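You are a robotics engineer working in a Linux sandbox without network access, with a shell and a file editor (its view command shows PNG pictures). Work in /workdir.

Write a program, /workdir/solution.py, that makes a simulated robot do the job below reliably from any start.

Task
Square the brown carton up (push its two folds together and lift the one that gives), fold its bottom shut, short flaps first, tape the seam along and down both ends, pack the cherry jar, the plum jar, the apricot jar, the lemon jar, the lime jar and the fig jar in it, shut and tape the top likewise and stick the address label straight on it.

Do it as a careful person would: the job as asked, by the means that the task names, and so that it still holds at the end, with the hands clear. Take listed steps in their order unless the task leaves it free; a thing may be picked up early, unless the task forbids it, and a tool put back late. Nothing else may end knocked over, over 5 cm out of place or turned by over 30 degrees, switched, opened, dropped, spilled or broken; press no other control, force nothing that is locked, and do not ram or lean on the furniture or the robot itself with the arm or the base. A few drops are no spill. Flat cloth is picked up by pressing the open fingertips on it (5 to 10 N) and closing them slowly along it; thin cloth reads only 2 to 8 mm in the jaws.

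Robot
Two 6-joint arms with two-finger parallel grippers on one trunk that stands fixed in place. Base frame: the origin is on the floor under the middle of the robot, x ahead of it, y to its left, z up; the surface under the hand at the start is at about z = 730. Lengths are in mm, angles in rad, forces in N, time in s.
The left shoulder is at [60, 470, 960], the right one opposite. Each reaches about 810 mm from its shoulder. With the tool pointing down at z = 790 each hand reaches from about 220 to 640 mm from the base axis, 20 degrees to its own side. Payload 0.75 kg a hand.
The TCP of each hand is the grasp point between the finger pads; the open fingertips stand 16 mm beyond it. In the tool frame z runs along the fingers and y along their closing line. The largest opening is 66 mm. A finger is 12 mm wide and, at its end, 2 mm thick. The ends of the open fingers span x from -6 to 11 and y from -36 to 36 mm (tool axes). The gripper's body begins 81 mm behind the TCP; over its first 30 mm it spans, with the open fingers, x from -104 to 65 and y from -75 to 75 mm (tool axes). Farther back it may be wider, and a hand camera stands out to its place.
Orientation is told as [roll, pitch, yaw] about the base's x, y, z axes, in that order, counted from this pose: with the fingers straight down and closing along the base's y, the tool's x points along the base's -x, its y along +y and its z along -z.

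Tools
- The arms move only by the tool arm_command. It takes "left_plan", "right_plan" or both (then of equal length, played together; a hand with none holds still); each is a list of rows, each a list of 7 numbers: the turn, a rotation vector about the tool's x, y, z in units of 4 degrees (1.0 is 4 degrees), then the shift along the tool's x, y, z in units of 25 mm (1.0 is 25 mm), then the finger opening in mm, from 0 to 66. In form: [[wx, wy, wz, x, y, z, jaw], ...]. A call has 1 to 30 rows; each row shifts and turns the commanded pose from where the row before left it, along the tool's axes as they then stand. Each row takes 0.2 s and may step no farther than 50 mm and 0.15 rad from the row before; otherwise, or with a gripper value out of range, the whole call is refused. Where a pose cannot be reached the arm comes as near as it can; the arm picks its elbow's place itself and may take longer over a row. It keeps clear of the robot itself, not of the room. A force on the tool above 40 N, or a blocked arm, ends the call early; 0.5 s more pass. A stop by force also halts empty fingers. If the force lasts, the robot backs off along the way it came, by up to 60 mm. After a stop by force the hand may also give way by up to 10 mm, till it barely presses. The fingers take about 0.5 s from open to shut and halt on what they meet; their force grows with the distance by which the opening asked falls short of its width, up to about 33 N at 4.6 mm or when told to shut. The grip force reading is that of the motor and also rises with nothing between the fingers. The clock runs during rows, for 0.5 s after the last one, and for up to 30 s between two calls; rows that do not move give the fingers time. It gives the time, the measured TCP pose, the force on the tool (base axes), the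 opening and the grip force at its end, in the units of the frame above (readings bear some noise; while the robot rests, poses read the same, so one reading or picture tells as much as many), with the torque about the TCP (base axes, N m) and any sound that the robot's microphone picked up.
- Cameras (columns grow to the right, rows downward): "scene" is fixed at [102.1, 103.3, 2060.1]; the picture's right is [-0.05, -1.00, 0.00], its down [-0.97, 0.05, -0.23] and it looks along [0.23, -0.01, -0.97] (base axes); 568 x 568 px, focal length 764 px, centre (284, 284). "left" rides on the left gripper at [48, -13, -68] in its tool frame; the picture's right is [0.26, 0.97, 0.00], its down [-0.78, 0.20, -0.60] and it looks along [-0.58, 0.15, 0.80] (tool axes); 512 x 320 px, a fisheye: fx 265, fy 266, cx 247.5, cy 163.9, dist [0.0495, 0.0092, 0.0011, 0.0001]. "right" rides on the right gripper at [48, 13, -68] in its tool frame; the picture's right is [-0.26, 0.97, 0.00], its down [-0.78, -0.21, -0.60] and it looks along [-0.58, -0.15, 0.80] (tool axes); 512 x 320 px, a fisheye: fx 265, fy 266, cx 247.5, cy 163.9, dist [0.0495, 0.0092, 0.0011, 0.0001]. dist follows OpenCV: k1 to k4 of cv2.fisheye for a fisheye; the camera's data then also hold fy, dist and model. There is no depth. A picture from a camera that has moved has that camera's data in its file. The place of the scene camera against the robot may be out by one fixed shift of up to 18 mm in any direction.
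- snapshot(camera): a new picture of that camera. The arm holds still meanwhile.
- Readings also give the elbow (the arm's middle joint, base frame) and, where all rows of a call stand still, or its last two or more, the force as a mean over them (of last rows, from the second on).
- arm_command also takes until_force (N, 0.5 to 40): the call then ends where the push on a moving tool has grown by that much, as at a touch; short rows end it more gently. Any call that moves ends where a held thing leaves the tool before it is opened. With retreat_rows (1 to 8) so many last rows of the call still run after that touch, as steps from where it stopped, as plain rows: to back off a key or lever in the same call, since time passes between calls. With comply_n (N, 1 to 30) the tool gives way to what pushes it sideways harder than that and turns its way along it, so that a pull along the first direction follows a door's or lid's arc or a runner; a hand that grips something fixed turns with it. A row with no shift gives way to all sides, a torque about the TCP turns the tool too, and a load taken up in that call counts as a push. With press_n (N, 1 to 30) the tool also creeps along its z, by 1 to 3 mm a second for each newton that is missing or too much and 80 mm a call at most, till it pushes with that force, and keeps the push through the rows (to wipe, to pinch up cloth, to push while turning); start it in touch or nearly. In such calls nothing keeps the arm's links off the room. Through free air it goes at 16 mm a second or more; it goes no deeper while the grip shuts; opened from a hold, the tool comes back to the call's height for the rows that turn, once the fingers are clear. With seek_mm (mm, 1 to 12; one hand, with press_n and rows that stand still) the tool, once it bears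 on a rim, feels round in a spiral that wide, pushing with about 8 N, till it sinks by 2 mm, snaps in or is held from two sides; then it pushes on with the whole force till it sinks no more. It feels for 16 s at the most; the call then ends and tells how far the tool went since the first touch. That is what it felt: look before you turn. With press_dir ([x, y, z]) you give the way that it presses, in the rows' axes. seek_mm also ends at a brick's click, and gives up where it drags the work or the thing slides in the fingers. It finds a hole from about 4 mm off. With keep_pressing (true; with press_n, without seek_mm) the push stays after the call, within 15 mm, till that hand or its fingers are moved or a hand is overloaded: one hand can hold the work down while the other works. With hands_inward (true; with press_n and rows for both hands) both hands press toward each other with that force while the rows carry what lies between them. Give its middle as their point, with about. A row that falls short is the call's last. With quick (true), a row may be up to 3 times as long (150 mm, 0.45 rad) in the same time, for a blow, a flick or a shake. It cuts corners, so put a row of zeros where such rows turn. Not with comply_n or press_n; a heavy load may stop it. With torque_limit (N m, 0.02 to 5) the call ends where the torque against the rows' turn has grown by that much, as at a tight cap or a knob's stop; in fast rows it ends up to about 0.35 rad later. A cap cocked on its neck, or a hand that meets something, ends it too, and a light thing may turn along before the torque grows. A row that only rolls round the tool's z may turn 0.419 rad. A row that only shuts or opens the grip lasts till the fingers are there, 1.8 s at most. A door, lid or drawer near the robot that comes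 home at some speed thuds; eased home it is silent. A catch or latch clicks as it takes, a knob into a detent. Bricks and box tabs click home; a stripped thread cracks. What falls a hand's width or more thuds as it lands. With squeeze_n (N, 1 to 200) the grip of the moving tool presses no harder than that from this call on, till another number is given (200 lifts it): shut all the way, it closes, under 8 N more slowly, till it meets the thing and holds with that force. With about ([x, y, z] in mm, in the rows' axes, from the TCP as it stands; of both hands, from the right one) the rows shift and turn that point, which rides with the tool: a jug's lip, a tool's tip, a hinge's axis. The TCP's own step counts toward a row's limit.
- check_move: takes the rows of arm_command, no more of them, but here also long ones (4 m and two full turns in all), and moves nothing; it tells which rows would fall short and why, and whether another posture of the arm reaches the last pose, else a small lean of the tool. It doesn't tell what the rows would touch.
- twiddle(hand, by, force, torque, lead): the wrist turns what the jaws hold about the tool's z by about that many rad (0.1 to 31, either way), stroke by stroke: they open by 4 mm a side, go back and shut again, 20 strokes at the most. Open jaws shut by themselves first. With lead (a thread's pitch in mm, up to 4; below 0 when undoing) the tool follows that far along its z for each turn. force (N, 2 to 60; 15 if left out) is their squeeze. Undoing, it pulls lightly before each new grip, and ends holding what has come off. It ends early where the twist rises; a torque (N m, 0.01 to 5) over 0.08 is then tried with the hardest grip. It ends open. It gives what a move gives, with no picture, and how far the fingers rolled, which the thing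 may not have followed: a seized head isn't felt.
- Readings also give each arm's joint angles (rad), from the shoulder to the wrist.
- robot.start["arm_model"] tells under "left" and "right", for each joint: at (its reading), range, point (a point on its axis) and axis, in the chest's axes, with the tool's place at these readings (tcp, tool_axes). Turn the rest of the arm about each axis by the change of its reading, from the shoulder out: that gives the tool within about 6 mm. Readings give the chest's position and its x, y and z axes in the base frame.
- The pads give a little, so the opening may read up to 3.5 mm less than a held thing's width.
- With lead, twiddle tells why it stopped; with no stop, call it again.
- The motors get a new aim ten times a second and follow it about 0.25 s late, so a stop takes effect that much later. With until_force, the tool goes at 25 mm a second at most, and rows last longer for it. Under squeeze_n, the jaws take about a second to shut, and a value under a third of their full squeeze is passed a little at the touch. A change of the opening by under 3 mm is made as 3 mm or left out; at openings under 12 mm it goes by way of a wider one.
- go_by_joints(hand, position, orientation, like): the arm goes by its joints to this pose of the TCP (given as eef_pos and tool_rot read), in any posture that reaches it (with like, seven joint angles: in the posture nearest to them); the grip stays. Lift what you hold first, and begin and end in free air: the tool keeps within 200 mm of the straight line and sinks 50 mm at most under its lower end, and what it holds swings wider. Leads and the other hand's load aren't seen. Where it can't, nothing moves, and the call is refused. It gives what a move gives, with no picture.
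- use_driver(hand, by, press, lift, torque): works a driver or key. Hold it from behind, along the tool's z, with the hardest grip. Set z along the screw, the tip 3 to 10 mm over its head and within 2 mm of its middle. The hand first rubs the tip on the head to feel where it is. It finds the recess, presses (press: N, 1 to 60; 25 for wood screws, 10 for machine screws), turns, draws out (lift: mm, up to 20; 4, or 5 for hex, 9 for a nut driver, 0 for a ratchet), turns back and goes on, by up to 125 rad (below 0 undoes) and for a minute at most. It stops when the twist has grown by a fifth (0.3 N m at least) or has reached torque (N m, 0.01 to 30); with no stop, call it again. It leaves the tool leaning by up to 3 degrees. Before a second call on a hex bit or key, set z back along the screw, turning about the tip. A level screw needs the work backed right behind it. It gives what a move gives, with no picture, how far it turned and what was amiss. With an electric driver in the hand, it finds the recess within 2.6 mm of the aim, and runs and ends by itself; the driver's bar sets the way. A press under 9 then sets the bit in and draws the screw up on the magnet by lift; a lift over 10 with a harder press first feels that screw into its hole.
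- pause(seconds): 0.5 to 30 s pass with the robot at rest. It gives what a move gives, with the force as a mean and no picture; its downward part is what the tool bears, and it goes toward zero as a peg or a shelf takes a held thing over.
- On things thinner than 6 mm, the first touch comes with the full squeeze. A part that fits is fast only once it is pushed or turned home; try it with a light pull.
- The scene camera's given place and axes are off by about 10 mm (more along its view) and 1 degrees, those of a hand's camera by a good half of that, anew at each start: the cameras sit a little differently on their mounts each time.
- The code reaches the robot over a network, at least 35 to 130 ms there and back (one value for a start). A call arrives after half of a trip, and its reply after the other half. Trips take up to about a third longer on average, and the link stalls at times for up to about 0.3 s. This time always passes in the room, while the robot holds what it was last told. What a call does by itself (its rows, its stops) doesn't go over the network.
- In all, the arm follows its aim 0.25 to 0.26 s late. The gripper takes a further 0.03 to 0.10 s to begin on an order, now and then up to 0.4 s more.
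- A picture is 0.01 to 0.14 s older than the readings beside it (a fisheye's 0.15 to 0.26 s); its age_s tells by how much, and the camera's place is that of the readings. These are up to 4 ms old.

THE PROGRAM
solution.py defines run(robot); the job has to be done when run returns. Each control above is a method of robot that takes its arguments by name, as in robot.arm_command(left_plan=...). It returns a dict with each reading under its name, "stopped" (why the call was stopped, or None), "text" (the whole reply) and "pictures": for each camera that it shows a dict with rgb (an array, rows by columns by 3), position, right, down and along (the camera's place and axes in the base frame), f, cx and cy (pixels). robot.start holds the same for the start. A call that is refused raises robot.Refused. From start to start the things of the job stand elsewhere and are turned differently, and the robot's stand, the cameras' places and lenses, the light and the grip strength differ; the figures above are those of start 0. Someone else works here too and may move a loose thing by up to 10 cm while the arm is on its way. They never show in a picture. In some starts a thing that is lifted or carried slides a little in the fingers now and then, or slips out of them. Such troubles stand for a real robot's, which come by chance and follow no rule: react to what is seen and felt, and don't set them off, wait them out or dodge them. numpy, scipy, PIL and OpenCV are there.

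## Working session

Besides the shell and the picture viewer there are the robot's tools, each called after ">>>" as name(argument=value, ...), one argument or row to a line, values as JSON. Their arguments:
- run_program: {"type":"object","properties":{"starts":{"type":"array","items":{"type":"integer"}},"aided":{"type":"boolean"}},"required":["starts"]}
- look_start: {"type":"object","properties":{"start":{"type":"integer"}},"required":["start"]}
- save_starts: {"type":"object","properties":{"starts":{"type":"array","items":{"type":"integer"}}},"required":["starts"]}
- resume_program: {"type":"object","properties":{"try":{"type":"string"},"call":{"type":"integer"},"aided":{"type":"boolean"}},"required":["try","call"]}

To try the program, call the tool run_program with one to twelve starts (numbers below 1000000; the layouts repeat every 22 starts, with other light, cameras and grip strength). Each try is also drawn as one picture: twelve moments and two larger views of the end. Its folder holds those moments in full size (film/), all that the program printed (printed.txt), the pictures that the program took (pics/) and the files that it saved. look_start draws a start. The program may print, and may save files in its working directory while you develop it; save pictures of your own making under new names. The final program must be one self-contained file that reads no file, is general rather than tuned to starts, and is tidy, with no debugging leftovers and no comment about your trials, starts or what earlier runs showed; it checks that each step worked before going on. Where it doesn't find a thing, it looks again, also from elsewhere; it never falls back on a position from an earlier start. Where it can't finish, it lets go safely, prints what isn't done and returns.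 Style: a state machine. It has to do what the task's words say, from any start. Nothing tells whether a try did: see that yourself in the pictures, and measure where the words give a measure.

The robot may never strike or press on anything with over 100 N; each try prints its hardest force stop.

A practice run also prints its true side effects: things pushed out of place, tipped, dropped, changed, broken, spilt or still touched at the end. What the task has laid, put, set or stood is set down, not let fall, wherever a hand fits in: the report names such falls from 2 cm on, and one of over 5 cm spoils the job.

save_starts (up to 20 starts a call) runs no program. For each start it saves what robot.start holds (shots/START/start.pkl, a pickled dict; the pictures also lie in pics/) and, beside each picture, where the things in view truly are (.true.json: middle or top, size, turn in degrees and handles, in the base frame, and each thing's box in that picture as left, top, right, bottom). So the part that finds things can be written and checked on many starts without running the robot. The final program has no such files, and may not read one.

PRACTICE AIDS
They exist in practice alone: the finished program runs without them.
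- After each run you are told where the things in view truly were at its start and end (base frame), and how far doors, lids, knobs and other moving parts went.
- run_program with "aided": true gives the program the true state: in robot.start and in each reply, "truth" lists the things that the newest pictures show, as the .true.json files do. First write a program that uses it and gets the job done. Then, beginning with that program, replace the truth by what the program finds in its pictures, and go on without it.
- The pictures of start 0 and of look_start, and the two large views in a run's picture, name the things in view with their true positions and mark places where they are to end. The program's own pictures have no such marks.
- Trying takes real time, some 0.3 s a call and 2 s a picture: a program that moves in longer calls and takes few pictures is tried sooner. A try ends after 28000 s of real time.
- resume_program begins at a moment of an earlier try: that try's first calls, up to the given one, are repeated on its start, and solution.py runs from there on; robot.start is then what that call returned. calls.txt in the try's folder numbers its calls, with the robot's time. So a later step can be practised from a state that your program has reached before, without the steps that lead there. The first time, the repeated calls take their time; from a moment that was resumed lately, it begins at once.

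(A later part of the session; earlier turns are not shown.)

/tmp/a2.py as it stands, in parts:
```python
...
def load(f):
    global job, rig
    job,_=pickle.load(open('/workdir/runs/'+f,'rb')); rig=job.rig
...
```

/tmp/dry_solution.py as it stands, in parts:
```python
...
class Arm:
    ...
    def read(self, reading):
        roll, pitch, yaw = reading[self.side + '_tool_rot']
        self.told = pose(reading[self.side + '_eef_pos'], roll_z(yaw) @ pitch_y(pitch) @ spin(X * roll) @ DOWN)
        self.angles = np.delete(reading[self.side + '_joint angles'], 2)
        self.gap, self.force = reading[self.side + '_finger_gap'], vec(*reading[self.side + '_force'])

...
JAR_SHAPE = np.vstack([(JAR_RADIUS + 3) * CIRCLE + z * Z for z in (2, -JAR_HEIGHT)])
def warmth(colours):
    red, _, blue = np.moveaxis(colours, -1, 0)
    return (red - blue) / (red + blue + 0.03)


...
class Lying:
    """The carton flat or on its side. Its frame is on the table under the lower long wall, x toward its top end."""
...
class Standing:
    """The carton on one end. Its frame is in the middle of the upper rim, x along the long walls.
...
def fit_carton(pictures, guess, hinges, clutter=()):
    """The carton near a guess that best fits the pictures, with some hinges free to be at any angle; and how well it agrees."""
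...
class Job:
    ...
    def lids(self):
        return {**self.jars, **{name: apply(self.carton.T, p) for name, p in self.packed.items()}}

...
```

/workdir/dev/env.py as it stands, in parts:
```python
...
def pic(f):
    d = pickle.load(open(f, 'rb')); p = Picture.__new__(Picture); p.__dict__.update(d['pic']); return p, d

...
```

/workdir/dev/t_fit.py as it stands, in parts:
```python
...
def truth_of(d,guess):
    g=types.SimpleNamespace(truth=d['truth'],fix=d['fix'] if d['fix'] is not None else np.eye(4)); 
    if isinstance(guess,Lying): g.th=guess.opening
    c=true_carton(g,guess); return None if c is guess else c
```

```bash
cd /workdir && cat src/d_carton.py src/e_gun.py src/e_label.py
```

```text
# ---------------------------------------------------------------- the carton

LONG, SHORT, DEEP, FLAP, CARD = 210.0, 150.0, 112.0, 75.0, 3.0
SHORT_FLAPS, LONG_FLAPS = (0, 2), (1, 3)
BOTTOM_UP, UPRIGHT = TABLE + FLAP + DEEP, TABLE + CARD + DEEP  # the height of the upper rim


class Lying:
    """The carton flat or on its side. Its frame is on the table under the lower long wall, x toward its top end."""

    parts, strides, hinges = (), np.diag([4.0, 4, 1.5, 3]), [3]

    def __init__(self, x, y, yaw, opening):
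        self.values, self.opening = vec(x, y, yaw, opening), opening
        self.T = pose([x, y, TABLE], turn(Z, yaw))
        self.slope = vec(0, -cos(opening), sin(opening)) * SHORT
        self.middle = self.T @ pose(self.slope / 2)

    def changed(self, values):
        return Lying(*values)

    def bent(self, hinge):
        """The values with other openings and the same middle."""
        return [vec(*apply(self.middle, cos(a) * SHORT / 2 * Y)[:2], self.values[2], a) for a in (2, *range(10, 111, 8))]

    def plates(self, eye):
        """The corners of each wall with its two flaps, in the order in which they cover each other."""
        along, slant = vec(DEEP / 2 + FLAP, 0, 0), turn(X, -self.opening)
        lower, upper = (CORNERS * (along + (0, 105, 1.6)) + lift for lift in (1.6 * Z, self.slope + 3.6 * Z + 1.6 * unit(self.slope)))
        ends = [(CORNERS * (along + (-4, 75, 1.6))) @ slant.T + self.slope / 2 + 3 * Z + side * (105 + 1.6 * sin(self.opening)) * Y
                for side in (-1, 1)]
        ends = ends if apply(inv(self.middle), eye) @ slant[:, 2] > 0 else ends[::-1]
        return [apply(self.T, plate) for plate in (lower, *ends, upper)]

    def block(self):
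        return Block(self.middle, [DEEP / 2 + FLAP, (LONG + abs(self.slope[1])) / 2, self.slope[2] / 2 + 8])


class Standing:
    """The carton on one end. Its frame is in the middle of the upper rim, x along the long walls.

    The upper flaps are numbered from +x round to the left; their angles count inward from upright.
    """

    strides, hinges = np.vstack([np.diag([4.0, 4, 2, 2, 5, 5, 5, 5]), [0, 0, 2, -2, 0, 0, 0, 0]]), [5, 7, 4, 6]

    def __init__(self, x, y, yaw, skew, *flaps, rim, slack=0.0):
        self.values, self.yaw, self.skew, self.flaps, self.rim = vec(x, y, yaw, skew, *flaps), yaw, skew, vec(*flaps), rim
        self.T, self.slack = pose([x, y, rim], turn(Z, yaw)), slack
        self.u, self.v, self.upright = self.T[:3, 0], self.T[:3, 1], rim == UPRIGHT

    def flap(self, i, angle=None):
        """A flap's frame: in the middle of its hinge, y out of its outer face and z toward its edge."""
        sign = 1 if i < 2 else -1
        if i in SHORT_FLAPS:
            place, outward = vec(sign * 106, 0, -4), sign * level(self.skew)
        else:
            place, outward = sign * 76 * level(90 + self.skew), sign * Y
        return self.T @ pose(place, aim(Z, outward) @ turn(X, self.flaps[i] if angle is None else angle))

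    def changed(self, values):
        return Standing(*values, rim=self.rim)

    def bent(self, hinge):
        """The values with one flap at other angles."""
        return [np.where(np.arange(8) == hinge, a, self.values) for a in range(-66, 91, 6)]

    def plates(self, eye):
        """The corners of the floor, if there is one yet, of each wall and of each upper flap, in the order in which they cover each other."""
        height, shear = (self.rim - TABLE) / 2, np.array([X, level(90 + self.skew), Z])
        floor = [CORNERS * (105, 75, 1) - (2 * height - 5) * Z] * self.upright
        walls = [CORNERS * half + middle for sign in (1, -1) for half, middle in
                 (((1.6, 76, height - 2), (106.5 * sign, 0, -height - 2)), ((106, 1.6, height), (0, 76.5 * sign, -height)))]
        walls.sort(key=lambda wall: (apply(inv(self.T), eye) - wall.mean(0))[:2] @ unit(wall.mean(0)[:2]))
        frames = [self.flap(i) for i in range(4)]
        order = sorted(range(4), key=lambda i: (apply(inv(frames[i]), eye)[1] > 0, i % 2, -np.linalg.norm(frames[i][:3, 3] - eye)))
        flaps = [apply(frames[i], CORNERS * ((71, 102)[i % 2], 1.6, FLAP / 2) + FLAP / 2 * Z) for i in order]
        return [apply(self.T, plate @ shear) for plate in floor + walls] + flaps

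    def folded(self, angles):
        return Standing(*self.values[:4], *[angles.get(i, a) for i, a in enumerate(self.flaps)], rim=self.rim)

    def moved(self, place, slack=0.0):
        return Standing(*place, 0, *self.flaps, rim=self.rim, slack=slack)

    def stands_at(self, place, mm, deg):
        return np.linalg.norm(self.values[:2] - place[:2]) < mm and abs(self.yaw - place[2]) < deg

    def block(self):
        out = FLAP * np.sin(np.radians(np.clip(-self.flaps, 0, 90)))
        top = self.rim + FLAP * max(map(cos, self.flaps))
        return Block(shifted(self.T, ((top + TABLE) / 2 - self.rim) * Z),
                     [108 + out[::2].max(), 78 + out[1::2].max(), (top - TABLE) / 2])

    @cached_property
    def parts(self):
        """Blocks that cover the walls and the upper flaps, with so many mm of slack."""
        body = Block(shifted(self.T, (TABLE - self.rim) / 2 * Z), [108, 78, (self.rim - TABLE) / 2], self.slack)
        return [body] + [Block(self.flap(i) @ pose(FLAP / 2 * Z), [(SHORT, LONG)[i % 2] / 2, 2, FLAP / 2], self.slack) for i in range(4)]


def middle_of(carton):
    return np.vstack(carton.plates(Z)).mean(0)


class CartonFit:
    """How well cartons near a guess fit the brown shape and its edges in some pictures, at so many mm to a pixel.

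    What the clutter covers, a list of convex solids, tells nothing.
    """

    def __init__(self, pictures, guess, scale, clutter):
        reach = np.linalg.norm(np.vstack(guess.plates(Z)) - middle_of(guess), axis=1).max() + 20 * scale - 10
        self.guess, self.views = guess, [View(picture, middle_of(guess), reach, scale) for picture in pictures]
        self.browns = [is_brown(view.colours) * (view.shown & (view.draw(clutter) == 0)) for view in self.views]

    def drawings(self, values):
        carton = self.guess.changed(values)
        return [view.draw(carton.plates(view.origin)) for view in self.views]

    def score(self, values):
        doubt = np.abs(values - self.guess.values) / np.abs(self.guess.strides).max(0)
        return sum(view.area_support(image > 0, brown) + 4 * view.edge_support(image)
                   for view, brown, image in zip(self.views, self.browns, self.drawings(values))) - 60 * np.sqrt(doubt).sum() * len(self.views)

    def agreement(self, values):
        """The share of the brown shape that agrees with the carton's outline."""
        wrong = right = 0
        for brown, image in zip(self.browns, self.drawings(values)):
            rim = (cv2.dilate(image, np.ones((21, 21))) > 0) & (image == 0)
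            wrong += np.sum((image > 0) & (brown < -0.5)) + np.sum(rim & (brown > 0.5))
            right += np.sum((image > 0) & (brown > 0))
        return (right - wrong) / max(right, 1)

    def climb(self, values, hinges, sizes):
        """Better values near these; of the hinges only those listed may bend."""
        fixed = [hinge for hinge in self.guess.hinges if hinge not in hinges]
        return climb(self.score, values, [stride for stride in self.guess.strides if not stride[fixed].any()], sizes)


def fit_carton(pictures, guess, hinges, clutter=()):
    """The carton near a guess that best fits the pictures, with some hinges free to be at any angle; and how well it agrees."""
    values = CartonFit(pictures, guess, 4.0, clutter).climb(guess.values, (), (4, 2, 1, 0.5))
    fit = CartonFit(pictures, guess.changed(values), 1.6, clutter)
    values = fit.climb(values, (), (0.5, 0.25))
    for hinge in hinges:
        values = max([values, *guess.changed(values).bent(hinge)], key=fit.score)
    values = fit.climb(values, guess.hinges if hinges else (), (0.5, 0.25, 0.25, 0.12))
    return guess.changed(values), fit.agreement(values)


def spot_carton(pictures, guess):
    """The guess, moved to the largest patch that the pictures agree to be brown, and turned to fit it."""
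    views = [plan_view(picture, (100, -400), (800, 700), middle_of(guess)[2], 8.0) for picture in pictures]
    brown = sum(shown * (is_brown(colours) > 0) for colours, shown, _ in views) / (sum(shown for _, shown, _ in views) + 0.5)
    brown = cv2.GaussianBlur(np.float32(brown), (0, 0), 10, borderType=cv2.BORDER_CONSTANT)
    place, values = views[0][2][np.unravel_index(brown.argmax(), brown.shape)], guess.values.copy()
    values[:2] += (place - middle_of(guess))[:2]
    pictures = sorted(pictures, key=lambda picture: -picture.shows(picture.project(place + 150 * CIRCLE)).sum())[:3]
    fit = CartonFit(pictures, guess.changed(values), 6.0, ())
    turned = [fit.climb(values + a * np.eye(len(values))[2], (), (4, 2, 1)) for a in range(-45, 46, 15)]
    return guess.changed(max(turned, key=fit.score))


# ---------------------------------------------------------------- the tape gun
# Its frame is in the roller's middle: x away from the handle, y to the side of the roll, z along the roller.


def gun_grip(droop):
    """The gun's pose in the tool's axes when it hangs so far from square to the fingers."""
    return pose(-4 * Z, turn(Y, -droop) @ turn(X, 180)) @ pose([182, -32, 0])


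GUN_GRASP = inv(gun_grip(35))  # slanted, so that the gun's weight can turn it but little before its handle meets the hand
GUN_BALLS = np.array([[0, 0, 0, 28], [-20, 25, 0, 28], [-106, 58, 0, 58], [-200, 32, 0, 20], [-280, 32, 0, 20]], float)


def gun_load(grip):
    return np.column_stack([apply(grip, GUN_BALLS[:, :3]), GUN_BALLS[:, 3]])


GRIP_YIELD = 2.5  # degrees for each N m
SIDE_YIELD, LOW_SAG = 4.0, 4.0  # the loaded arm leaves the roller so far to its side, and so much lower on the upright carton's near end
BY_WALL, ON_TOP = 120.5, 14.5  # the roller's middle when it touches an end wall or the top
# The stages of taping: the roller's place along the seam and its height, the gun's slant, and the force on the roller.
# The roller would stick at the carton's edges, so at each of them it leaves the carton and lands anew.
ROLLER_WAY = {'to near end': [(-160, 40, 95, 0, 0), (-129, -50, 95, 0, 0)],
              'near end': [(-BY_WALL, -50, 95, -12, 0), (-BY_WALL, -27, 95, -12, 0), (-BY_WALL, -8, 95, -12, 0)],
              'to top': [(-126, 4, 95, 0, 0), (-126, 16, 95, 0, 0), (-116, 30, 92, 0, 0), (-95, 24, 92, 0, 0)],
              'first half': [(-95, ON_TOP, 92, 0, 1), (-93, ON_TOP, 92, 0, 7), (-70, ON_TOP, 92, 0, 9), (-10, ON_TOP, 86, 0, 10)],
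              'second half': [(50, ON_TOP, 83, 0, 11), (102, ON_TOP, 80, 0, 11)],
              'to far end': [(112, 24, 76, 0, 0), (128, 20, 62, 0, 0), (132, 4, 46, 0, 0), (128, -6, 36, 0, 0)],
              'far end': [(BY_WALL, -7, 36, 12, 0), (BY_WALL, -28, 36, 12, 0), (BY_WALL, -50, 36, 12, 0)],
              'cut': [(BY_WALL, -50, 56, 12, 0), (BY_WALL, -50, 62, 12, 0)],
              'away': [(142, -42, 56, 0, 0), (140, 35, 60, 0, 0)]}

HANDLE = ((CORNERS * (58, 4, 9))[:, None] + 7 * BALL).reshape(-1, 3) + (-228, 32, 0)
ROLL_MIDDLE = vec(-104.5, 60.5, 0)
ROLL_FACE = ROLL_MIDDLE + 55 * CIRCLE + 23.7 * Z
ROLL = np.vstack([ROLL_FACE, ROLL_FACE * (1, 1, -1)])
GUN_LEVEL = TABLE + 29


def gun_edges(view, gun, reach):
    """Points on the gun's outlines, their outward directions, how many pixels farther out an edge lies, and how clear it is."""
    red, green, _ = np.moveaxis(view.colours, -1, 0)
    tints, redness = np.dstack([np.sqrt(view.colours), warmth(view.colours)]), np.minimum((red - green) / (red + green + 0.03), 0.3)
    offsets, beside_handle, found = np.linspace(-reach, reach, 4 * reach + 1), view.draw([apply(gun, HANDLE)]) == 0, []
    for solid, image, free in ((ROLL, tints, beside_handle), (ROLL_FACE, tints, beside_handle), (HANDLE, redness, True)):
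        points, outward = view.outline(apply(gun, solid))
        pixels = view.project(points)[:, None] + outward[:, None] * offsets[:, None]
        seen = sample(np.uint8(view.shown & free), pixels, cv2.BORDER_CONSTANT).all(1)
        slope = np.linalg.norm(np.gradient(np.atleast_3d(sample(image, pixels)), axis=1), axis=-1)
        slope = cv2.GaussianBlur(slope, (5, 3), 1.0) * np.exp(-0.5 * (offsets / reach) ** 2)
        found.append([part[seen] for part in (points, outward, offsets[slope.argmax(1)], np.minimum(slope.max(1) / 0.01, 1))])
    return map(np.concatenate, zip(*found))


def trace_gun(view, guess, doubt):
    """Fit the gun's outlines near a guess that may be off by so many mm and degrees about its grip.

    Gives its pose and the share of the outlines that lies on edges.
    """
    grip, x = pose(GUN_GRASP[:3, 3]), np.zeros(6)

    def placed(values):
        return guess @ grip @ pose(values[:3] * doubt[:3], spin(np.radians(values[3:] * doubt[3:]))) @ inv(grip)

    for reach in (20, 12, 8, 5, 4, 3):
        points, outward, miss, clear = gun_edges(view, placed(x), reach)
        moved = [view.project(apply(placed(x + way / 100) @ inv(placed(x)), points)) for way in np.eye(6)]
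        slopes, step = np.column_stack([100 * ((pixels - view.project(points)) * outward).sum(1) for pixels in moved]), np.zeros(6)
        for width in np.maximum(reach / 4 * 0.8 ** np.arange(12), 1):
            weight = clear / (1 + ((miss - slopes @ step) / width) ** 2) ** 2 / width ** 2 / 10
            step = np.linalg.solve(slopes.T * weight @ slopes + np.eye(6), slopes.T * weight @ miss - x)
        x = x + step
    return placed(x), np.sum(clear * (np.abs(miss - slopes @ step) < 1.5)) / max(len(miss), 40)


def held_gun(picture, hand, last):
    """The gun's pose in the axes of the hand whose own picture shows it, or None. It is likely to be near its last one."""
    view = View(picture, apply(hand @ last, [-175, 32, 16]), 75, 0.4)
    guesses = [last] + [shifted(gun_grip(droop), off * X) for droop in (35, 42, 49, 56) for off in (0, 9)]
    fits = [trace_gun(view, hand @ guess, vec(6, 2, 5, 1, 8, 3)) for guess in guesses]
    gun, share = max(fits, key=lambda fit: fit[1] - 0.008 * apart(fit[0], hand @ last)[1])
    return inv(hand) @ gun if share > 0.68 else None


def spot_gun(picture):
    """The pose of the gun where it lies on the table, or None: an orange ring with a red middle, and a red handle."""
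    step = 4.0
    colours, shown, points = plan_view(picture, (150, -300), (800, 900), GUN_LEVEL + 20, step)
    red, green, blue = np.moveaxis(colours, -1, 0)
    hue, warm = (green - blue) / (np.abs(red - blue) + 0.01), shown & (warmth(colours) > 0.2)
    is_red, is_orange = (np.float32(warm & mask) for mask in (hue < 0.22, (hue > 0.26) & (hue < 0.8)))
    radius = step * np.hypot(*np.mgrid[-14:15, -14:15])
    hub, ring = (mask / np.float32(mask.sum()) for mask in (radius < 35, (radius > 41) & (radius < 54)))
    score = np.minimum(cv2.filter2D(is_red, -1, hub), cv2.filter2D(is_orange, -1, ring))
    middle, line = points[np.unravel_index(score.argmax(), score.shape)], np.linspace((-290, 32, 0), (-170, 32, 0), 20)
    poses = [pose(middle - 20 * Z, turn(Z, yaw)) @ pose(-ROLL_MIDDLE) for yaw in range(0, 360, 3)]
    reds = sample(cv2.blur(is_red, (5, 5)), np.array([(apply(T, line) - points[0, 0])[:, 1::-1] / step for T in poses])).mean(1)
    if score.max() < 0.45 or reds.max() < 0.4:
        return None
    guess = poses[reds.argmax()]
    gun, share = trace_gun(View(picture, apply(guess, [-170, 45, 0]), 170, 0.9), guess, vec(10, 10, 2, 0.3, 0.3, 4))
    return gun if share > 0.5 else None


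# ---------------------------------------------------------------- the label
# Its frame is in its middle, x from the end that overhangs the feeder to the other one.

LABEL_HALF, LABEL_LEVEL = vec(57, 38), TABLE + 75


def feeder_blocks(label):
    """The feeder, and the end of the label that stands out from it."""
    return [Block(label @ pose([24, 0, -38]), [60, 61, 38]), Block(label, [*LABEL_HALF, 1])]


LABEL_TILT, LABEL_PINCH = 22, vec(-40, 0, 0)


def label_holds(side):
    """Poses, in the label's frame, in which a hand pinches the free end from its own side."""
    return [tip(LABEL_PINCH, turn(Y, LABEL_TILT) @ turn(Z, -SIDE[side] * swing) @ aim(X, up * Z)) for swing in (30, 15, 45, 60, 75, 0) for up in (1, -1)]


def peel_path(label, hold):
    before = backed(hold, 35)
    return [label @ T for T in (shifted(before, 70 * Z), before, hold, shifted(hold, vec(-8, 0, 25)), shifted(hold, vec(0, 0, 110)))]


def lay_path(place, hold):
    """The far end of the label meets the carton first; the hand comes down about that end, and draws out."""
    arc = [about(LABEL_HALF[0] * X, Y, a) @ about(LABEL_PINCH, Y, -a) @ hold for a in (40, 22, 12, 4)]
    return [place @ T for T in (*arc, shifted(arc[-1], vec(-45, 0, 10)))]


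def touch_paths(side, place):
    """The ways in which a hand presses on the label, spot by spot from its far end on, and keeps out of the other hand's way."""
    paths = []
    for toward, lean in {'left': ((180, 25), (205, 25), (225, 25), (230, 38)), 'right': ((73, 42), (88, 42), (73, 30))}[side]:
        touches = [place @ tip([along, 0, 1], aim(leaning(level(toward), lean), level(toward + 90))) for along in (48, 28, 8, -10, -30, -48)]
        paths += either_roll([shifted(touches[0], 55 * Z), *touches, shifted(touches[3], 60 * Z)])
    return paths


def spot_label(picture):
    """The label's pose on its feeder, or None: a pale oblong with a dark frame round three of its sides."""
    step, reach = 3.0, 29
    colours, shown, points = plan_view(picture, (360, -400), (840, 320), LABEL_LEVEL, step)
    light = np.where(shown, np.clip(colours.min(2), 0.4, 1.3), 0.8).astype(np.float32)
    grid = np.stack(np.meshgrid(*[np.arange(-reach, reach + 1) * step] * 2, [0], indexing='ij'), -1)[:, :, 0]
    best = 0.5, None
    for yaw in range(-48, 49, 4):
        a, b, _ = np.moveaxis(grid @ turn(Z, yaw), -1, 0)
        inside = (np.abs(a) < LABEL_HALF[0] - 1) & (np.abs(b) < LABEL_HALF[1] - 1) & (a > -20)
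        frame = (-20 < a) & (a < 78) & (np.abs(b) < 56) & ((a > LABEL_HALF[0] + 1) | (np.abs(b) > LABEL_HALF[1] + 1))
        score = cv2.filter2D(light, -1, (inside / inside.sum() - frame / frame.sum()).astype(np.float32))
        if score.max() > best[0]:
            best = score.max(), pose(points[np.unravel_index(score.argmax(), score.shape)], turn(Z, yaw))
    traced = None if best[1] is None else trace_label(picture, best[1])
    return best[1] if traced is None else traced


def trace_label(picture, label):
    """Fit the label's edges near a guess of its pose. Gives its pose, or None if too little of them shows."""
    light = balanced(picture).min(2)
    spots = [(a, b) for a in np.linspace(-50, 50, 15) for b in (-38, 38)] + [(a, b) for a in (-57, 57) for b in np.linspace(-32, 32, 11)]
    spots = np.array([(a, b, 0) for a, b in spots])
    outward = np.sign(spots) * (np.abs(spots) == (*LABEL_HALF, 1))
    terms = np.column_stack([outward[:, :2], np.cross(spots, outward)[:, 2]])
    for reach in (12, 6, 4):
        offsets = np.linspace(-reach, reach, 41)
        pixels = picture.project(apply(label, spots[:, None] + outward[:, None] * offsets[:, None]))
        profile = cv2.GaussianBlur(sample(light, pixels), (5, 1), 1.2)
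        fall = np.gradient(np.maximum.accumulate(profile[:, ::-1], axis=1), axis=1)[:, ::-1]
        peak = np.maximum(fall - 0.6 * fall.max(1, keepdims=True), 1e-9)
        edge, seen = peak @ offsets / peak.sum(1), picture.shows(pixels[:, 20]) & (np.ptp(profile, axis=1) > 0.12)
        weight = seen.astype(float)
        for _ in range(8):
            fit = np.linalg.solve(terms.T * weight @ terms + np.diag([0.01, 0.01, 10]), terms.T * weight @ edge)
            miss = edge - terms @ fit
            weight = seen / (1 + (miss / 1.0) ** 2)
        label = label @ pose([*fit[:2], 0], roll_z(fit[2]))
    good = seen & (np.abs(miss) < 2)
    return label if good[:30].sum() > 14 and good[30:].sum() > 6 else None
```

```bash
cd /workdir && cat dev/env.py dev/t_fit.py dev/harness.py /tmp/ed1.py /tmp/w1.py; ls runs | tail -40; ls runs/101_start73 | head -50
```

```text
import sys, glob, pickle
exec(''.join(open(f).read() for f in sorted(glob.glob('/workdir/src/[a-y]_*.py'))))
np.set_printoptions(precision=2, suppress=True, linewidth=170)
class _R: start = pickle.load(open('/workdir/shots/0/start.pkl', 'rb'))
job = Job(_R); rig = job.rig
def best(side, paths):
    return max([rig.ease(side, q, p) for p in paths for q in postures(side, p[0])] + [-1])
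def limits(side, path):
    q = postures(side, path[0]); 
    if not q: return 'far'
    q = q[0]; out = [q]
    for T in path[1:]:
        q = nearest_posture(side, T, q)
        if q is None: return 'far'
        out.append(q)
    return np.min(out, 0), np.max(out, 0)
import types
M = types.ModuleType('sol'); sys.modules['sol'] = M; M.__dict__.update(globals())
def ck(run, state, k=0):
    global job, rig
    job, _ = pickle.load(open(sorted(glob.glob(f'/workdir/runs/{run}*/ck_*_{state}.pkl'))[k], 'rb')); rig = job.rig
    for a in rig.arms.values(): a.__dict__.setdefault('bearing', np.zeros(3))
def pic(f):
    d = pickle.load(open(f, 'rb')); p = Picture.__new__(Picture); p.__dict__.update(d['pic']); return p, d

def _ints(v): return np.round(v).astype(int).tolist()
exec(open('/workdir/dev/env.py').read())
import time
from PIL import Image, ImageDraw
h=open('/workdir/dev/harness.py').read(); exec(h[h.index('def true_tube'):h.index('def _show')])
def overlay(p,c,solids,centre,reach=210):
    v=View(p,centre,reach,reach/140); im=np.clip(v.colours,0,1.2)**0.7/1.14*255; d=v.draw(solids); e=np.zeros(d.shape,bool); e[1:]|=d[1:]!=d[:-1]; e[:,1:]|=d[:,1:]!=d[:,:-1]
    im[e]=0.5*im[e]+(0,60,127); return Image.fromarray(im.astype(np.uint8))
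def sorted_plates(p,c): return c.plates(p.T[:3,3])
def sheet(ims,cols=6,name='a'):
    w,hh=ims[0][0].size; W=Image.new('RGB',(cols*w,hh*((len(ims)+cols-1)//cols)))
    for k,(im,t) in enumerate(ims): ImageDraw.Draw(im).text((3,3),t,fill=(255,0,0)); W.paste(im,(w*(k%cols),hh*(k//cols)))
    W.save(f'/workdir/v/{name}.png')
def truth_of(d,guess):
    g=types.SimpleNamespace(truth=d['truth'],fix=d['fix'] if d['fix'] is not None else np.eye(4)); 
    if isinstance(guess,Lying): g.th=guess.opening
    c=true_carton(g,guess); return None if c is guess else c


# ---- dev only
import pickle, sys, types, base64, traceback, time as _time
SLOW = 200
np.set_printoptions(precision=2, suppress=True, linewidth=170)
DRY = False
import builtins
def _log(*a):
    if DRY: return builtins.print(*a)
    with open('log.txt', 'a') as f: builtins.print(*a, file=f)
_M = types.ModuleType('sol'); sys.modules['sol'] = _M; _mod = Rig.__module__
for _n, _c in list(globals().items()):
    if isinstance(_c, type) and _c.__module__ == _mod and _n[0] != '_' and _n not in dir(__import__('builtins')): _c.__module__ = 'sol'; setattr(_M, _n, _c)
_call = Rig.call
def _logged(self, name, **a):
    self.n = getattr(self, 'n', 0) + 1
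    w0 = _time.time(); t0 = getattr(self, 'time', 0); r = _call(self, name, **a); self.wall = _time.time() - w0
    if not DRY and name != 'snapshot' and self.wall > 6 + 6 * (r.get('time', t0) - t0):
        _log(f"  SLOW #{self.n} {self.wall:.0f} s for {r.get('time', t0) - t0:.1f}"); self.slow = getattr(self, 'slow', 0) + self.wall
        if self.slow > SLOW: raise _Stop
    if 'truth' in r: self.truth = {t['name'].replace('brown carton ', ''): t for t in r['truth']}; self.recent = {**(getattr(self, 'recent', {}) if name == 'snapshot' else {}), **self.truth}
    if 'time' in r: self.time = r['time']
    if 'left_force' in r: self.F = {s: r[s + '_force'] for s in SIDE}
    odd = [l[:150] for l in r['text'].split('\n') if l and not l.startswith(('left_', 'right_', 'chest', 'time', 'left joints allow', 'right joints allow', 'hardest press', 'stops so far'))]
    if odd and name not in ('snapshot', 'go_by_joints'): _log('  note:', odd)
    if name == 'arm_command' and not DRY:
        for s in SIDE:
            if s + '_plan' in a:
                m = self[s]; q = nearest_posture(s, m.sent, m.angles)
                if q is not None: _log(f"     #{self.n} {s[0]} n{len(a[s + '_plan'])} lag{_ints((m.sent - m.told)[:3, 3])} {apart(m.sent, m.told)[1]:.0f}d dq{np.round(np.degrees(q - m.angles), 1).tolist()} F{_ints(r[s + '_force'])} g{m.gap:.1f}".replace(', ', ','))
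    return r
Rig.call = _logged
_pic = Rig.picture
def _picture(self, camera):
    p = _pic(self, camera)
    if not DRY:
        pickle.dump(dict(pic=p.__dict__.copy(), truth=getattr(self, 'truth', None), q={s: self[s].q for s in SIDE}, state=getattr(self, 'state', None), fix=getattr(self, 'fix', None),
                         expect=getattr(self, 'expected', None)), open(f'p_{self.n:03d}_{camera}.pkl', 'wb'))
    return p
Rig.picture = _picture
def _ints(v): return np.round(v).astype(int).tolist()
def true_tube(g):
    t = g.truth; th = getattr(g, 'th', 90.0 if getattr(g, 'expected', 'S')[0] != 'Lying' else g.expected[1][3])
    for k in ('left wall', 'right wall'):
        if k in t: th = t[k]['now']
    if 'back wall' in t: th = 180 - t['back wall']['now']
    g.th = th; d = vec(-cos(th), sin(th), 0) * 75; u = 105 * X
    P = {'back wall': d, 'left wall': u, 'right wall': -u}
    for e, s in (('bottom', -1), ('top', 1)):
        P[f'front {e} flap'] = -d + Z * 56 * s; P[f'back {e} flap'] = d + Z * 56 * s
        P[f'left {e} flap'] = u + Z * 52 * s; P[f'right {e} flap'] = -u + Z * 52 * s
    A = [p for k, p in P.items() if k in t]; B = [t[k]['pivot'] if 'flap' in k else t[k]['centre'] for k in P if k in t]
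    if 'inside' in t: A.append(-d + vec(0, 75, -50)); B.append(t['inside']['top'])
    if len(A) < 3: return None
    A = np.array(A); B = np.array(B, float); U, _, V = np.linalg.svd((B - B.mean(0)).T @ (A - A.mean(0)))
    R = U @ np.diag([1, 1, np.linalg.det(U @ V)]) @ V
    return g.fix @ pose(B.mean(0) - R @ A.mean(0), R), th, P
def true_carton(g, guess):
    r = true_tube(g)
    if r is None: return guess
    C, th, P = r
    if abs(C[2, 2]) < 0.7:
        p = apply(C, P['front top flap'] * (1, 1, 0)); L = Lying(p[0], p[1], heading(C[:3, 2]), th); L.tilt = C[2, :3]
        return L
    end = 'top' if C[2, 2] > 0 else 'bottom'; ref = guess.yaw if isinstance(guess, Standing) else 40
    yaw = ref + wrap(heading(C[:3, 0]) - ref, 180); flaps = list(guess.flaps) if isinstance(guess, Standing) else [0] * 4
    for k, p in P.items():
        if end in k and k in g.truth: flaps[round((heading(C[:3, :3] @ (p * (1, 1, 0))) - yaw) / 90) % 4] = g.truth[k]['now']
    S = Standing(*C[:2, 3], yaw, wrap(heading(C[:3, :3] @ P['back wall']) - yaw - 90, 180), *flaps, rim=guess.rim if isinstance(guess, Standing) else C[2, 3] + 56); S.tilt = vec(*C[2, :2], C[2, 3] + 56)
    return S
def _show(c): return f"{type(c).__name__[0]}{_ints(c.values)}" + (f" t{np.round(c.tilt, 2).tolist()}" if hasattr(c, 'tilt') else '')
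def _err(T, G):
    if T is None or G is None: return ' err ?'
    E = inv(T) @ G; return f" err{np.round(E[:3, 3], 1).tolist()}{np.round(np.degrees(rotvec(E[:3, :3])), 1).tolist()}"
def true_label(g):
    t = g.truth.get('address label')
    return None if not t else g.fix @ pose(t['centre'], turn(Z, t['yaw'] + 90))
def _note(self, tag, T=None):
    if DRY: return
    g = self.rig; t = f"  [{getattr(g, 'time', 0):.0f}] {tag}"; aided = hasattr(g, 'fix')
    if tag == 'seen': return
    if tag.startswith('agreement'): self.said = tag[10:]; return
    if tag == 'gun': return _log((t + (f" {_ints(T[:3, 3])} {heading(T[:3, 0]):.0f}" if T is not None else ' none') + (_err(true_gun(g, np.eye(3)), T) if aided else '')).replace(', ', ','))
    if tag == 'grip':
        A = forward('left', g['left'].q)
        if T is not None: t += f" {_ints(T[:3, 3])} droop {-math.degrees(rotvec(T[:3, :3] @ turn(X, 180))[1]):.0f}" + (_err(true_gun(g, (A @ T)[:3, :3]), A @ T) if aided else '')
        return _log(t.replace(', ', ','))
    if tag.startswith('label'):
        if aided and T is None and true_label(g) is not None: L = inv(true_carton(g, self.carton).T) @ true_label(g); t += f" true {_ints(L[:3, 3])} {heading(L[:3, 0]):.0f} {g.truth['address label']}"
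        return _log((t + (_err(true_label(g), T) if aided and T is not None else '')).replace(', ', ','))
    for s in SIDE:
        m = g[s]; A = m.at
        if np.abs(m.goal - PARK).max() > 0.06: t += f" {s[0].upper()} e{_ints(A[:3,3]-m.aimed[:3,3])} {apart(A,m.aimed)[1]:.0f}d F{_ints(g.F[s])} g{m.gap:.0f}"
    if aided and self.carton is not None: t += ' ' + _show(true_carton(g, self.carton))
    if aided and self.gun_grip is not None and 'red tape gun' in g.truth:
        B = inv(true_carton(g, self.carton).T) @ true_gun(g, g['left'].at[:3, :3] @ self.gun_grip[:3, :3]); t += f" roller{_ints(B[:3, 3])} h{math.degrees(math.atan2(-B[2, 0], -B[0, 0])):.0f} ax{_ints(57 * B[[0, 2], 2])}"
    _log(t.replace(', ', ','))
Job.note = _note
_expect = Job.expect
def _expect2(self, c): _expect(self, c); self.rig.expected = (type(c).__name__, c.values, getattr(c, 'rim', None))
Job.expect = _expect2
_look = Job.look
def _shadow_look(self, expected, *hinges):
    g = self.rig; self.said = '?'; trouble = pictures = None; n0 = getattr(g, 'n', 0)
    if DRY:
        self.expect(expected); g.peek(middle_of(expected)); g.park(); return []
    if hasattr(g, 'truth') and not hasattr(g, 'fix'):
        d = np.array([self.jars[k] - g.first[k + ' jar']['centre'] for k in self.jars if k + ' jar' in g.first]); g.fix = pose([*np.median(d, 0)[:2], 0]); _log('  fix', g.fix[:2, 3], 'spread', d[:, :2].std(0))
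    try: pictures = _look(self, expected, *hinges)
    except Trouble as e:
        if self.said == '?': raise
        trouble = e
    t = f"  [{g.time:.0f}] look {n0}-{g.n} {self.said} {_show(self.carton)}"
    if hasattr(g, 'fix'):
        keep = g.truth; g.truth = g.recent; true = true_carton(g, self.carton); g.truth = keep
        if true is not self.carton:
            same = type(true) is type(self.carton); e = self.carton.values - true.values if same else None
            t += f" err{np.round(e, 1).tolist()}" if same else ' TRUE ' + _show(true)
            if SHADOW and (trouble or not same or np.abs(e[:3]).max() > 6 or np.abs(e[3:]).max() > 10): self.expect(true); t += ' SUBST'; trouble = None; pictures = pictures or []
    _log(t.replace(', ', ','))
    if trouble: raise trouble
    return pictures
Job.look = _shadow_look
def _dump(job, state):
    g = job.rig; keep = g.robot, g.reading; g.robot = g.reading = None
    sc = job.scene; job.scene = None; pickle.dump((job, state), open(f'ck_{g.n:03d}_{state}.pkl', 'wb')); g.robot, g.reading = keep; job.scene = sc
class _Stop(Exception): pass
_step = Job.step
def _step2(self, state):
    global RESUMED
    g = self.rig
    if RESUMED:
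        state, RESUMED = RESUMED, None; self.visits.clear(); self.tries = 0
        if state in ('make_room', 'pack', 'draw_near'): self.glance()
    if STOP and state == STOP.split(':')[0] and (':' not in STOP or self.seams == int(STOP[-1])) or state == 'recover' and sum(n for (s, _), n in self.visits.items() if s == 'recover') > TROUBLES: raise _Stop
    if not DRY and hasattr(g, 'n'): _dump(self, state)
    g.state = state; _log(f"{state} @{getattr(g, 'n', 0)}")
    try: return _step(self, state)
    except (Trouble, ValueError) as e:
        _log('TROUBLE', state, str(e)[:150], [f.lineno for f in traceback.extract_tb(sys.exc_info()[2])][2:]); self.note('at')
        if not DRY: g.picture('scene')
        raise
Job.step = _step2
RESUMED = None
def run(robot):
    global RESUMED
    if RESUME:
        job, state = pickle.loads(base64.b64decode(RESUME)); job.rig.robot = robot; job.rig.reading = robot.start; RESUMED = FIRST or state
        for a in job.rig.arms.values(): a.read(robot.start)
    else: job = Job(robot)
    if 'truth' in robot.start and not RESUME: job.rig.first = {t['name']: t for t in robot.start['truth']}
    try: job.work()
    except _Stop: print('stopped', job.rig.state)
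def true_gun(g, guess):
    t = g.truth.get('red tape gun')
    if not t: return None
    c = np.array(t['centre']); h = np.array(t['handles'][0]); yaw = math.radians(t['yaw'])
    def res(w):
        R = guess @ spin(w)
        return [*(R @ vec(-93.4, -18.3, 0) - (h - c)), 100 * (math.acos(np.clip(R[2, 2], -1, 1)) - math.radians(t['tilt'])), 100 * (R[1, 0] * math.cos(yaw) - R[0, 0] * math.sin(yaw)), *(w * (300 if len(g.loads['left']) else 0.5, 0.5, 0.5))]
    R = guess @ spin(least_squares(res, np.full(3, 1e-3)).x)
    return g.fix @ pose(c + R @ vec(141.5, -50.5, 0), R)
_travel = Traveller.travel
def _tr(self, jaw=None, **goals):
    _travel(self, jaw, **goals)
    for s in goals:
        if np.abs(self[s].q - self[s].goal).max() > 0.1: _log('  OFF', s, self[s].q, self[s].goal)
Traveller.travel = _tr
import re
def sub(f, a, b):
    s = open(f).read(); assert s.count(a) == 1, (f, a, s.count(a)); open(f, 'w').write(s.replace(a, b))
def cut(f, start, end, new):
    s = open(f).read(); i = s.index(start); j = s.index(end, i); open(f, 'w').write(s[:i] + new + s[j:])
exec(open('/workdir/dev/t_fit.py').read())
for d in sorted(glob.glob('runs/09[6-9]_*') + glob.glob('runs/10[01]_*')):
    out = {}
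    for f in sorted(glob.glob(d + '/p_*.pkl'))[::2]:
        p, D = pic(f); e = D['expect']
        if not e or e[0] != 'Standing' or D['state'] not in ('crease', 'fold_short', 'stand', 'fold_long', 'press_long', 'spread', 'flip', 'raise_long') or not D['truth']: continue
        c = truth_of(D, Standing(*e[1], rim=e[2]))
        if not isinstance(c, Standing): continue
        v = View(p, middle_of(c), 230, 3.0); im = v.draw(c.plates(v.origin)); inner = (cv2.erode(np.uint8(im > 0), np.ones((5, 5))) > 0) & v.shown
        rim = (cv2.dilate(im, np.ones((21, 21))) > 0) & (cv2.dilate(im, np.ones((5, 5))) == 0) & v.shown
        w = warmth(v.colours)
        if inner.sum() > 500: out.setdefault(p.camera, []).append([*np.percentile(w[inner], (20, 50, 80)), *np.percentile(w[rim], (50, 85))])
    if len(out) == 3: print(d[5:], *[f"{k[0]} {np.round(100 * np.median(out[k], 0)).astype(int).tolist()}".replace(' ', '').ljust(22) for k in ('left', 'right', 'scene')])
097_start0
097_start17
097_start3
097_start4
098_start24
098_start26
098_start27
098_start28
098_start30
098_start32
098_start33
098_start35
098_start36
098_start37
098_start38
098_start43
100_start44
100_start45
100_start47
100_start51
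100_start53
100_start55
100_start56
100_start61
100_start62
100_start63
100_start64
100_start65
101_start66
101_start69
101_start70
101_start73
101_start75
101_start77
101_start79
101_start80
101_start82
101_start84
101_start86
101_start87
calls.txt
ck_031_make_room.pkl
ck_048_make_room.pkl
ck_057_make_room.pkl
ck_057_slide.pkl
ck_070_make_room.pkl
ck_070_square.pkl
ck_102_stand.pkl
ck_117_crease.pkl
ck_132_crease.pkl
ck_147_fold_short.pkl
ck_162_fold_last.pkl
ck_182_fold_last.pkl
ck_202_fold_last.pkl
ck_223_fold_last.pkl
ck_244_fold_long.pkl
ck_245_recover.pkl
ck_254_fold_long.pkl
ck_255_recover.pkl
ck_264_fold_long.pkl
ck_278_recover.pkl
film
film.png
log.txt
p_003_scene.pkl
p_006_left.pkl
p_007_right.pkl
p_010_left.pkl
p_011_right.pkl
p_014_left.pkl
p_015_right.pkl
p_018_left.pkl
p_019_right.pkl
p_022_left.pkl
p_023_right.pkl
p_027_left.pkl
p_028_right.pkl
p_030_scene.pkl
p_031_scene.pkl
p_038_right.pkl
p_048_scene.pkl
p_055_right.pkl
p_057_scene.pkl
p_067_left.pkl
p_068_right.pkl
p_070_scene.pkl
p_099_left.pkl
p_100_right.pkl
p_102_scene.pkl
p_114_left.pkl
```

```bash
cd /workdir && cat > dev/t_look.py <<'EOF'
exec(open('/workdir/dev/t_fit.py').read())
LOW, WIDTH = float(sys.argv[1]), float(sys.argv[2])
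def is_brown(colours):
    sure = np.clip(np.minimum(warmth(colours) - LOW, 0.62 - warmth(colours)) / WIDTH, -1, 1)
    return np.maximum(sure, -np.clip(colours.mean(2) * 2.5 - 0.4, 0.15, 1)).astype(np.float32)
res = []
for d in sum((sorted(glob.glob('/workdir/runs/' + g)) for g in sys.argv[3].split(',')), []):
    cks = sorted(glob.glob(d + '/ck_*.pkl'), key=lambda f: int(f.split('ck_')[1].split('_')[0]))
    for m in re.finditer(r'look (\d+)-(\d+) ', open(d + '/log.txt').read()):
        n0, n1 = int(m[1]), int(m[2])
        fs = [f for n in range(n0 + 1, n1 + 1) for f in glob.glob(f'{d}/p_{n:03d}_*.pkl')]
        if not fs: continue
        P = [pic(f) for f in fs]; D = P[-1][1]; e = D['expect']; st = D['state']
        if st == 'pack' and n0 % 3: continue
        ex = Lying(*e[1]) if e[0] == 'Lying' else Standing(*e[1], rim=e[2])
        T = {}
        for _, x in P: T.update(x['truth'] or {})
        true = truth_of({**D, 'truth': T}, ex)
        if true is None or type(true) is not type(ex): continue
        v = ex.values
        hinges = {'square': [3], 'crease': [i for i in (4, 6) if len(v) > 4 and v[i] == 21], 'fold_short': [4, 6], 'fold_long': [7], 'fold_last': [5], 'press_long': [5, 7], 'check_tape': [5, 7],
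                  'draw_near': [5], 'uncover': [5], 'spread': [i for i in range(4, len(v)) if v[i] == -44], 'raise_long': [5], 'fold_over': [5], 'recover': ex.hinges}.get(st, [])
        after = [f for f in cks if int(f.split('ck_')[1].split('_')[0]) >= n1]
        job, _ = pickle.load(open((after or cks[-1:])[0], 'rb')); job.carton = ex
        clutter = [lid + JAR_SHAPE for name, lid in job.lids().items() if name in job.jars or min(ex.flaps) < 0]
        c, a = fit_carton([p for p, _ in P], ex, hinges, clutter)
        res.append((d.split('/')[-1], n0, st, a, c.values - true.values))
        print(d.split('/')[-1], n0, st, f'{a:.2f}', np.round(c.values - true.values, 1).tolist(), flush=True)
pickle.dump(res, open(f'/tmp/look_{sys.argv[1]}_{sys.argv[2]}.pkl', 'wb'))
EOF
(OMP_NUM_THREADS=1 timeout 560 python3 dev/t_look.py 0.15 0.06 '101_*' > /tmp/l15.txt 2>&1 &) ; OMP_NUM_THREADS=1 timeout 560 python3 dev/t_look.py 0.085 0.045 '101_*' > /tmp/l08.txt 2>&1; wc -l /tmp/l15.txt /tmp/l08.txt; tail -3 /tmp/l08.txt
```

```text
  268 /tmp/l15.txt
  269 /tmp/l08.txt
  537 total
101_start87 452 recover 0.97 [-0.3, -1.8, 0.6, -0.9, -5.0, -0.2, -5.0, -0.3]
101_start87 475 recover 0.97 [-0.3, -1.3, 0.6, -0.9, -5.0, -0.2, -5.0, -0.3]
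101_start87 499 recover 0.97 [-0.3, -1.3, 0.6, -0.9, -5.0, -0.2, -5.0, -0.3]
```

```bash
cd /workdir && sleep 5; cat > /tmp/c1.py <<'EOF'
import pickle, numpy as np, sys
A = pickle.load(open(f'/tmp/look_{sys.argv[1]}.pkl','rb')); B = pickle.load(open(f'/tmp/look_{sys.argv[2]}.pkl','rb'))
np.set_printoptions(precision=1, suppress=True, linewidth=170)
for R in (A, B):
    S = [r for r in R if len(r[4]) == 8]
    print('agree pct', np.round(np.percentile([r[3] for r in R], (0, 2, 10, 50)), 2), 'standing rms', np.sqrt(np.median([r[4] ** 2 for r in S], 0)), 'p95', np.percentile([np.abs(r[4]) for r in S], 95, axis=0))
    S = [r for r in R if len(r[4]) == 4]
    print('  lying', np.sqrt(np.median([r[4] ** 2 for r in S], 0)), np.percentile([np.abs(r[4]) for r in S], 95, axis=0))
for a, b in zip(A, B):
    bad = lambda r: r[3] < 0.86 or np.abs(r[4][:3]).max() > 4.5 or np.abs(r[4][3:]).max() > 9
    if bad(a) or bad(b): print(a[0][4:], a[1], a[2], f'{a[3]:.2f}', np.round(a[4]).astype(int).tolist(), f'{b[3]:.2f}', np.round(b[4]).astype(int).tolist())
EOF
python3 /tmp/c1.py 0.15_0.06 0.085_0.045
```

```text
agree pct [0.7 0.8 0.9 0.9] standing rms [0.8 0.8 0.5 0.4 1.2 0.9 1.3 1. ] p95 [4.4 2.6 1.3 2.2 5.  2.9 7.4 3.2]
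  lying [2.6 0.9 0.4 0. ] [5.1 5.1 1.4 1.9]
agree pct [0.8 0.9 0.9 1. ] standing rms [0.8 0.8 0.5 0.3 1.  0.8 1.  0.8] p95 [3.9 2.  1.2 1.2 5.  2.9 6.5 2.5]
  lying [2.1 1.4 0.4 0. ] [5.  5.5 0.9 1.9]
start66 390 check_tape 0.97 [-1, 0, 0, -2, -5, 0, -11, 0] 0.98 [0, 0, 0, -1, -5, 0, -11, 0]
start66 779 fold_over 0.95 [0, 2, 0, -2, -2, 1, 16, -2] 0.97 [-1, 1, 0, 0, 8, 1, 16, -2]
start66 798 raise_long 0.94 [-2, 3, 1, -2, -1, 1, 16, -2] 0.97 [-1, 1, 0, 0, 0, 1, 16, -2]
start66 827 fold_over 0.95 [-1, 1, 0, -1, 8, 1, 16, -1] 0.97 [-1, 0, 0, -1, 8, 0, 16, -1]
start66 846 raise_long 0.94 [-1, 2, 0, -1, 8, 1, 16, -1] 0.97 [0, 1, 1, -1, 0, -1, -1, -1]
start66 877 fold_over 0.96 [-1, 3, 0, -2, 8, 2, 16, -3] 0.97 [0, 1, 0, -1, 8, 0, 16, -1]
start69 142 square 0.95 [0, -6, 0, 2] 0.96 [1, -6, 0, 2]
start69 158 stand 0.89 [-5, 4, 4, -4, 0, 0, 0, 1] 0.96 [1, 0, -1, 0, 0, 0, 0, 1]
start69 653 press_long 0.91 [-8, -6, -1, -8, 0, -1, 0, -4] 0.92 [-8, -7, -1, -8, 0, -1, 0, -2]
start73 24 survey 0.97 [5, 3, 0, 0] 0.98 [4, 2, 0, 0]
start73 64 slide 0.98 [5, 2, -1, 0] 0.98 [5, 2, -1, 0]
start73 111 stand 0.82 [1, 2, 0, 1, 0, 0, 0, 0] 0.97 [2, 2, -1, 0, 0, 0, 0, 0]
start73 126 crease 0.77 [2, 3, 0, 0, 0, -2, -2, 1] 0.96 [2, 2, -1, 0, -1, -2, -2, 0]
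start73 141 crease 0.87 [2, 2, 0, -1, 0, -2, -1, 65] 0.93 [4, 1, -2, 1, 0, -2, -2, 68]
start73 156 fold_short 0.87 [2, 2, -1, 0, -3, -1, -4, 65] 0.90 [3, 1, -1, 0, -3, -2, -3, 65]
start73 173 fold_last 0.91 [7, 0, -3, 2, -5, -3, -4, 65] 0.90 [3, 2, -1, 1, -5, -2, -4, 65]
start73 193 fold_last 0.91 [26, -4, -13, 12, -6, -13, -4, 65] 0.83 [25, -5, -14, 12, -6, -15, -2, 65]
start73 214 fold_last 0.91 [25, -6, -14, 12, -5, -18, -2, 26] 0.85 [11, -1, -6, 5, -5, -6, -4, 65]
start73 235 fold_last 0.92 [24, -5, -12, 11, -4, -20, -2, 21] 0.96 [5, 0, -1, 0, -1, -3, -2, 2]
start73 248 recover 0.91 [23, -5, -12, 11, -4, -20, -2, 20] 0.88 [13, -2, -8, 7, -4, -19, -2, 6]
start73 258 recover 0.92 [25, -5, -3, 3, -4, -20, -2, 17] 0.88 [17, -3, -8, 8, -4, -20, -2, 9]
start75 149 square 0.97 [0, 2, 0, -1] 0.95 [-1, -5, 0, 2]
start75 721 press_long 0.94 [-1, 2, 0, 0, 1, 1, 10, -2] 0.97 [-1, 2, 0, 0, 1, 1, 10, -2]
start77 317 check_tape 0.91 [0, 0, 0, 0, -9, 0, -11, 0] 0.97 [0, -1, 0, 0, -9, 0, -11, 0]
start79 24 survey 0.96 [-5, 0, 1, 0] 0.97 [-2, 0, 1, 0]
start80 186 square 0.94 [-3, -5, 0, 2] 0.96 [-2, -6, 0, 2]
start84 24 survey 0.97 [5, 3, -1, 0] 0.98 [5, 2, -1, 0]
start84 88 slide 0.97 [5, 0, -1, 0] 0.98 [4, 1, 0, 0]
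start84 118 square 0.96 [6, 9, -1, -4] 0.96 [6, 7, -1, -3]
start84 148 crease 0.93 [5, 1, 0, 0, 2, 2, -2, 1] 0.95 [5, 1, -1, 0, 2, 0, -2, 0]
start84 161 crease 0.93 [5, -1, -1, 0, 2, 0, -2, 3] 0.96 [6, 0, -1, 1, 2, -1, -3, 2]
start84 176 fold_short 0.93 [5, -1, -1, 0, -3, 0, -2, 2] 0.95 [5, -1, -1, 0, -3, -1, -3, 1]
start84 363 flip 0.94 [5, -1, -1, 0, 0, 0, 0, -1] 0.97 [5, -1, -1, 0, 0, 0, 0, -1]
start86 24 survey 0.98 [-5, 1, 1, 0] 0.99 [-5, 1, 1, 0]
start86 93 slide 0.98 [-5, 0, 1, 0] 0.99 [-4, 0, 1, 0]
start87 24 survey 0.94 [-5, 0, 1, 0] 0.95 [-5, 0, 1, 0]
start87 202 square 0.88 [-3, -5, 0, 2] 0.90 [-3, -5, 0, 2]
start87 218 stand 0.71 [-2, -1, 1, -1, 0, 0, 0, 1] 0.89 [-1, -2, 0, -1, 0, 0, 0, 1]
start87 231 crease 0.66 [-3, 2, 1, -2, 2, 0, 1, 1] 0.90 [0, -1, 0, 0, 0, -3, 1, 2]
start87 246 crease 0.72 [0, -3, 0, 0, 3, -5, 0, 3] 0.89 [-1, -2, 0, 0, -1, -3, 1, 1]
start87 259 fold_short 0.84 [1, -2, 0, 0, 1, -2, -2, 3] 0.91 [0, -2, 0, 1, 1, -2, 0, 3]
```

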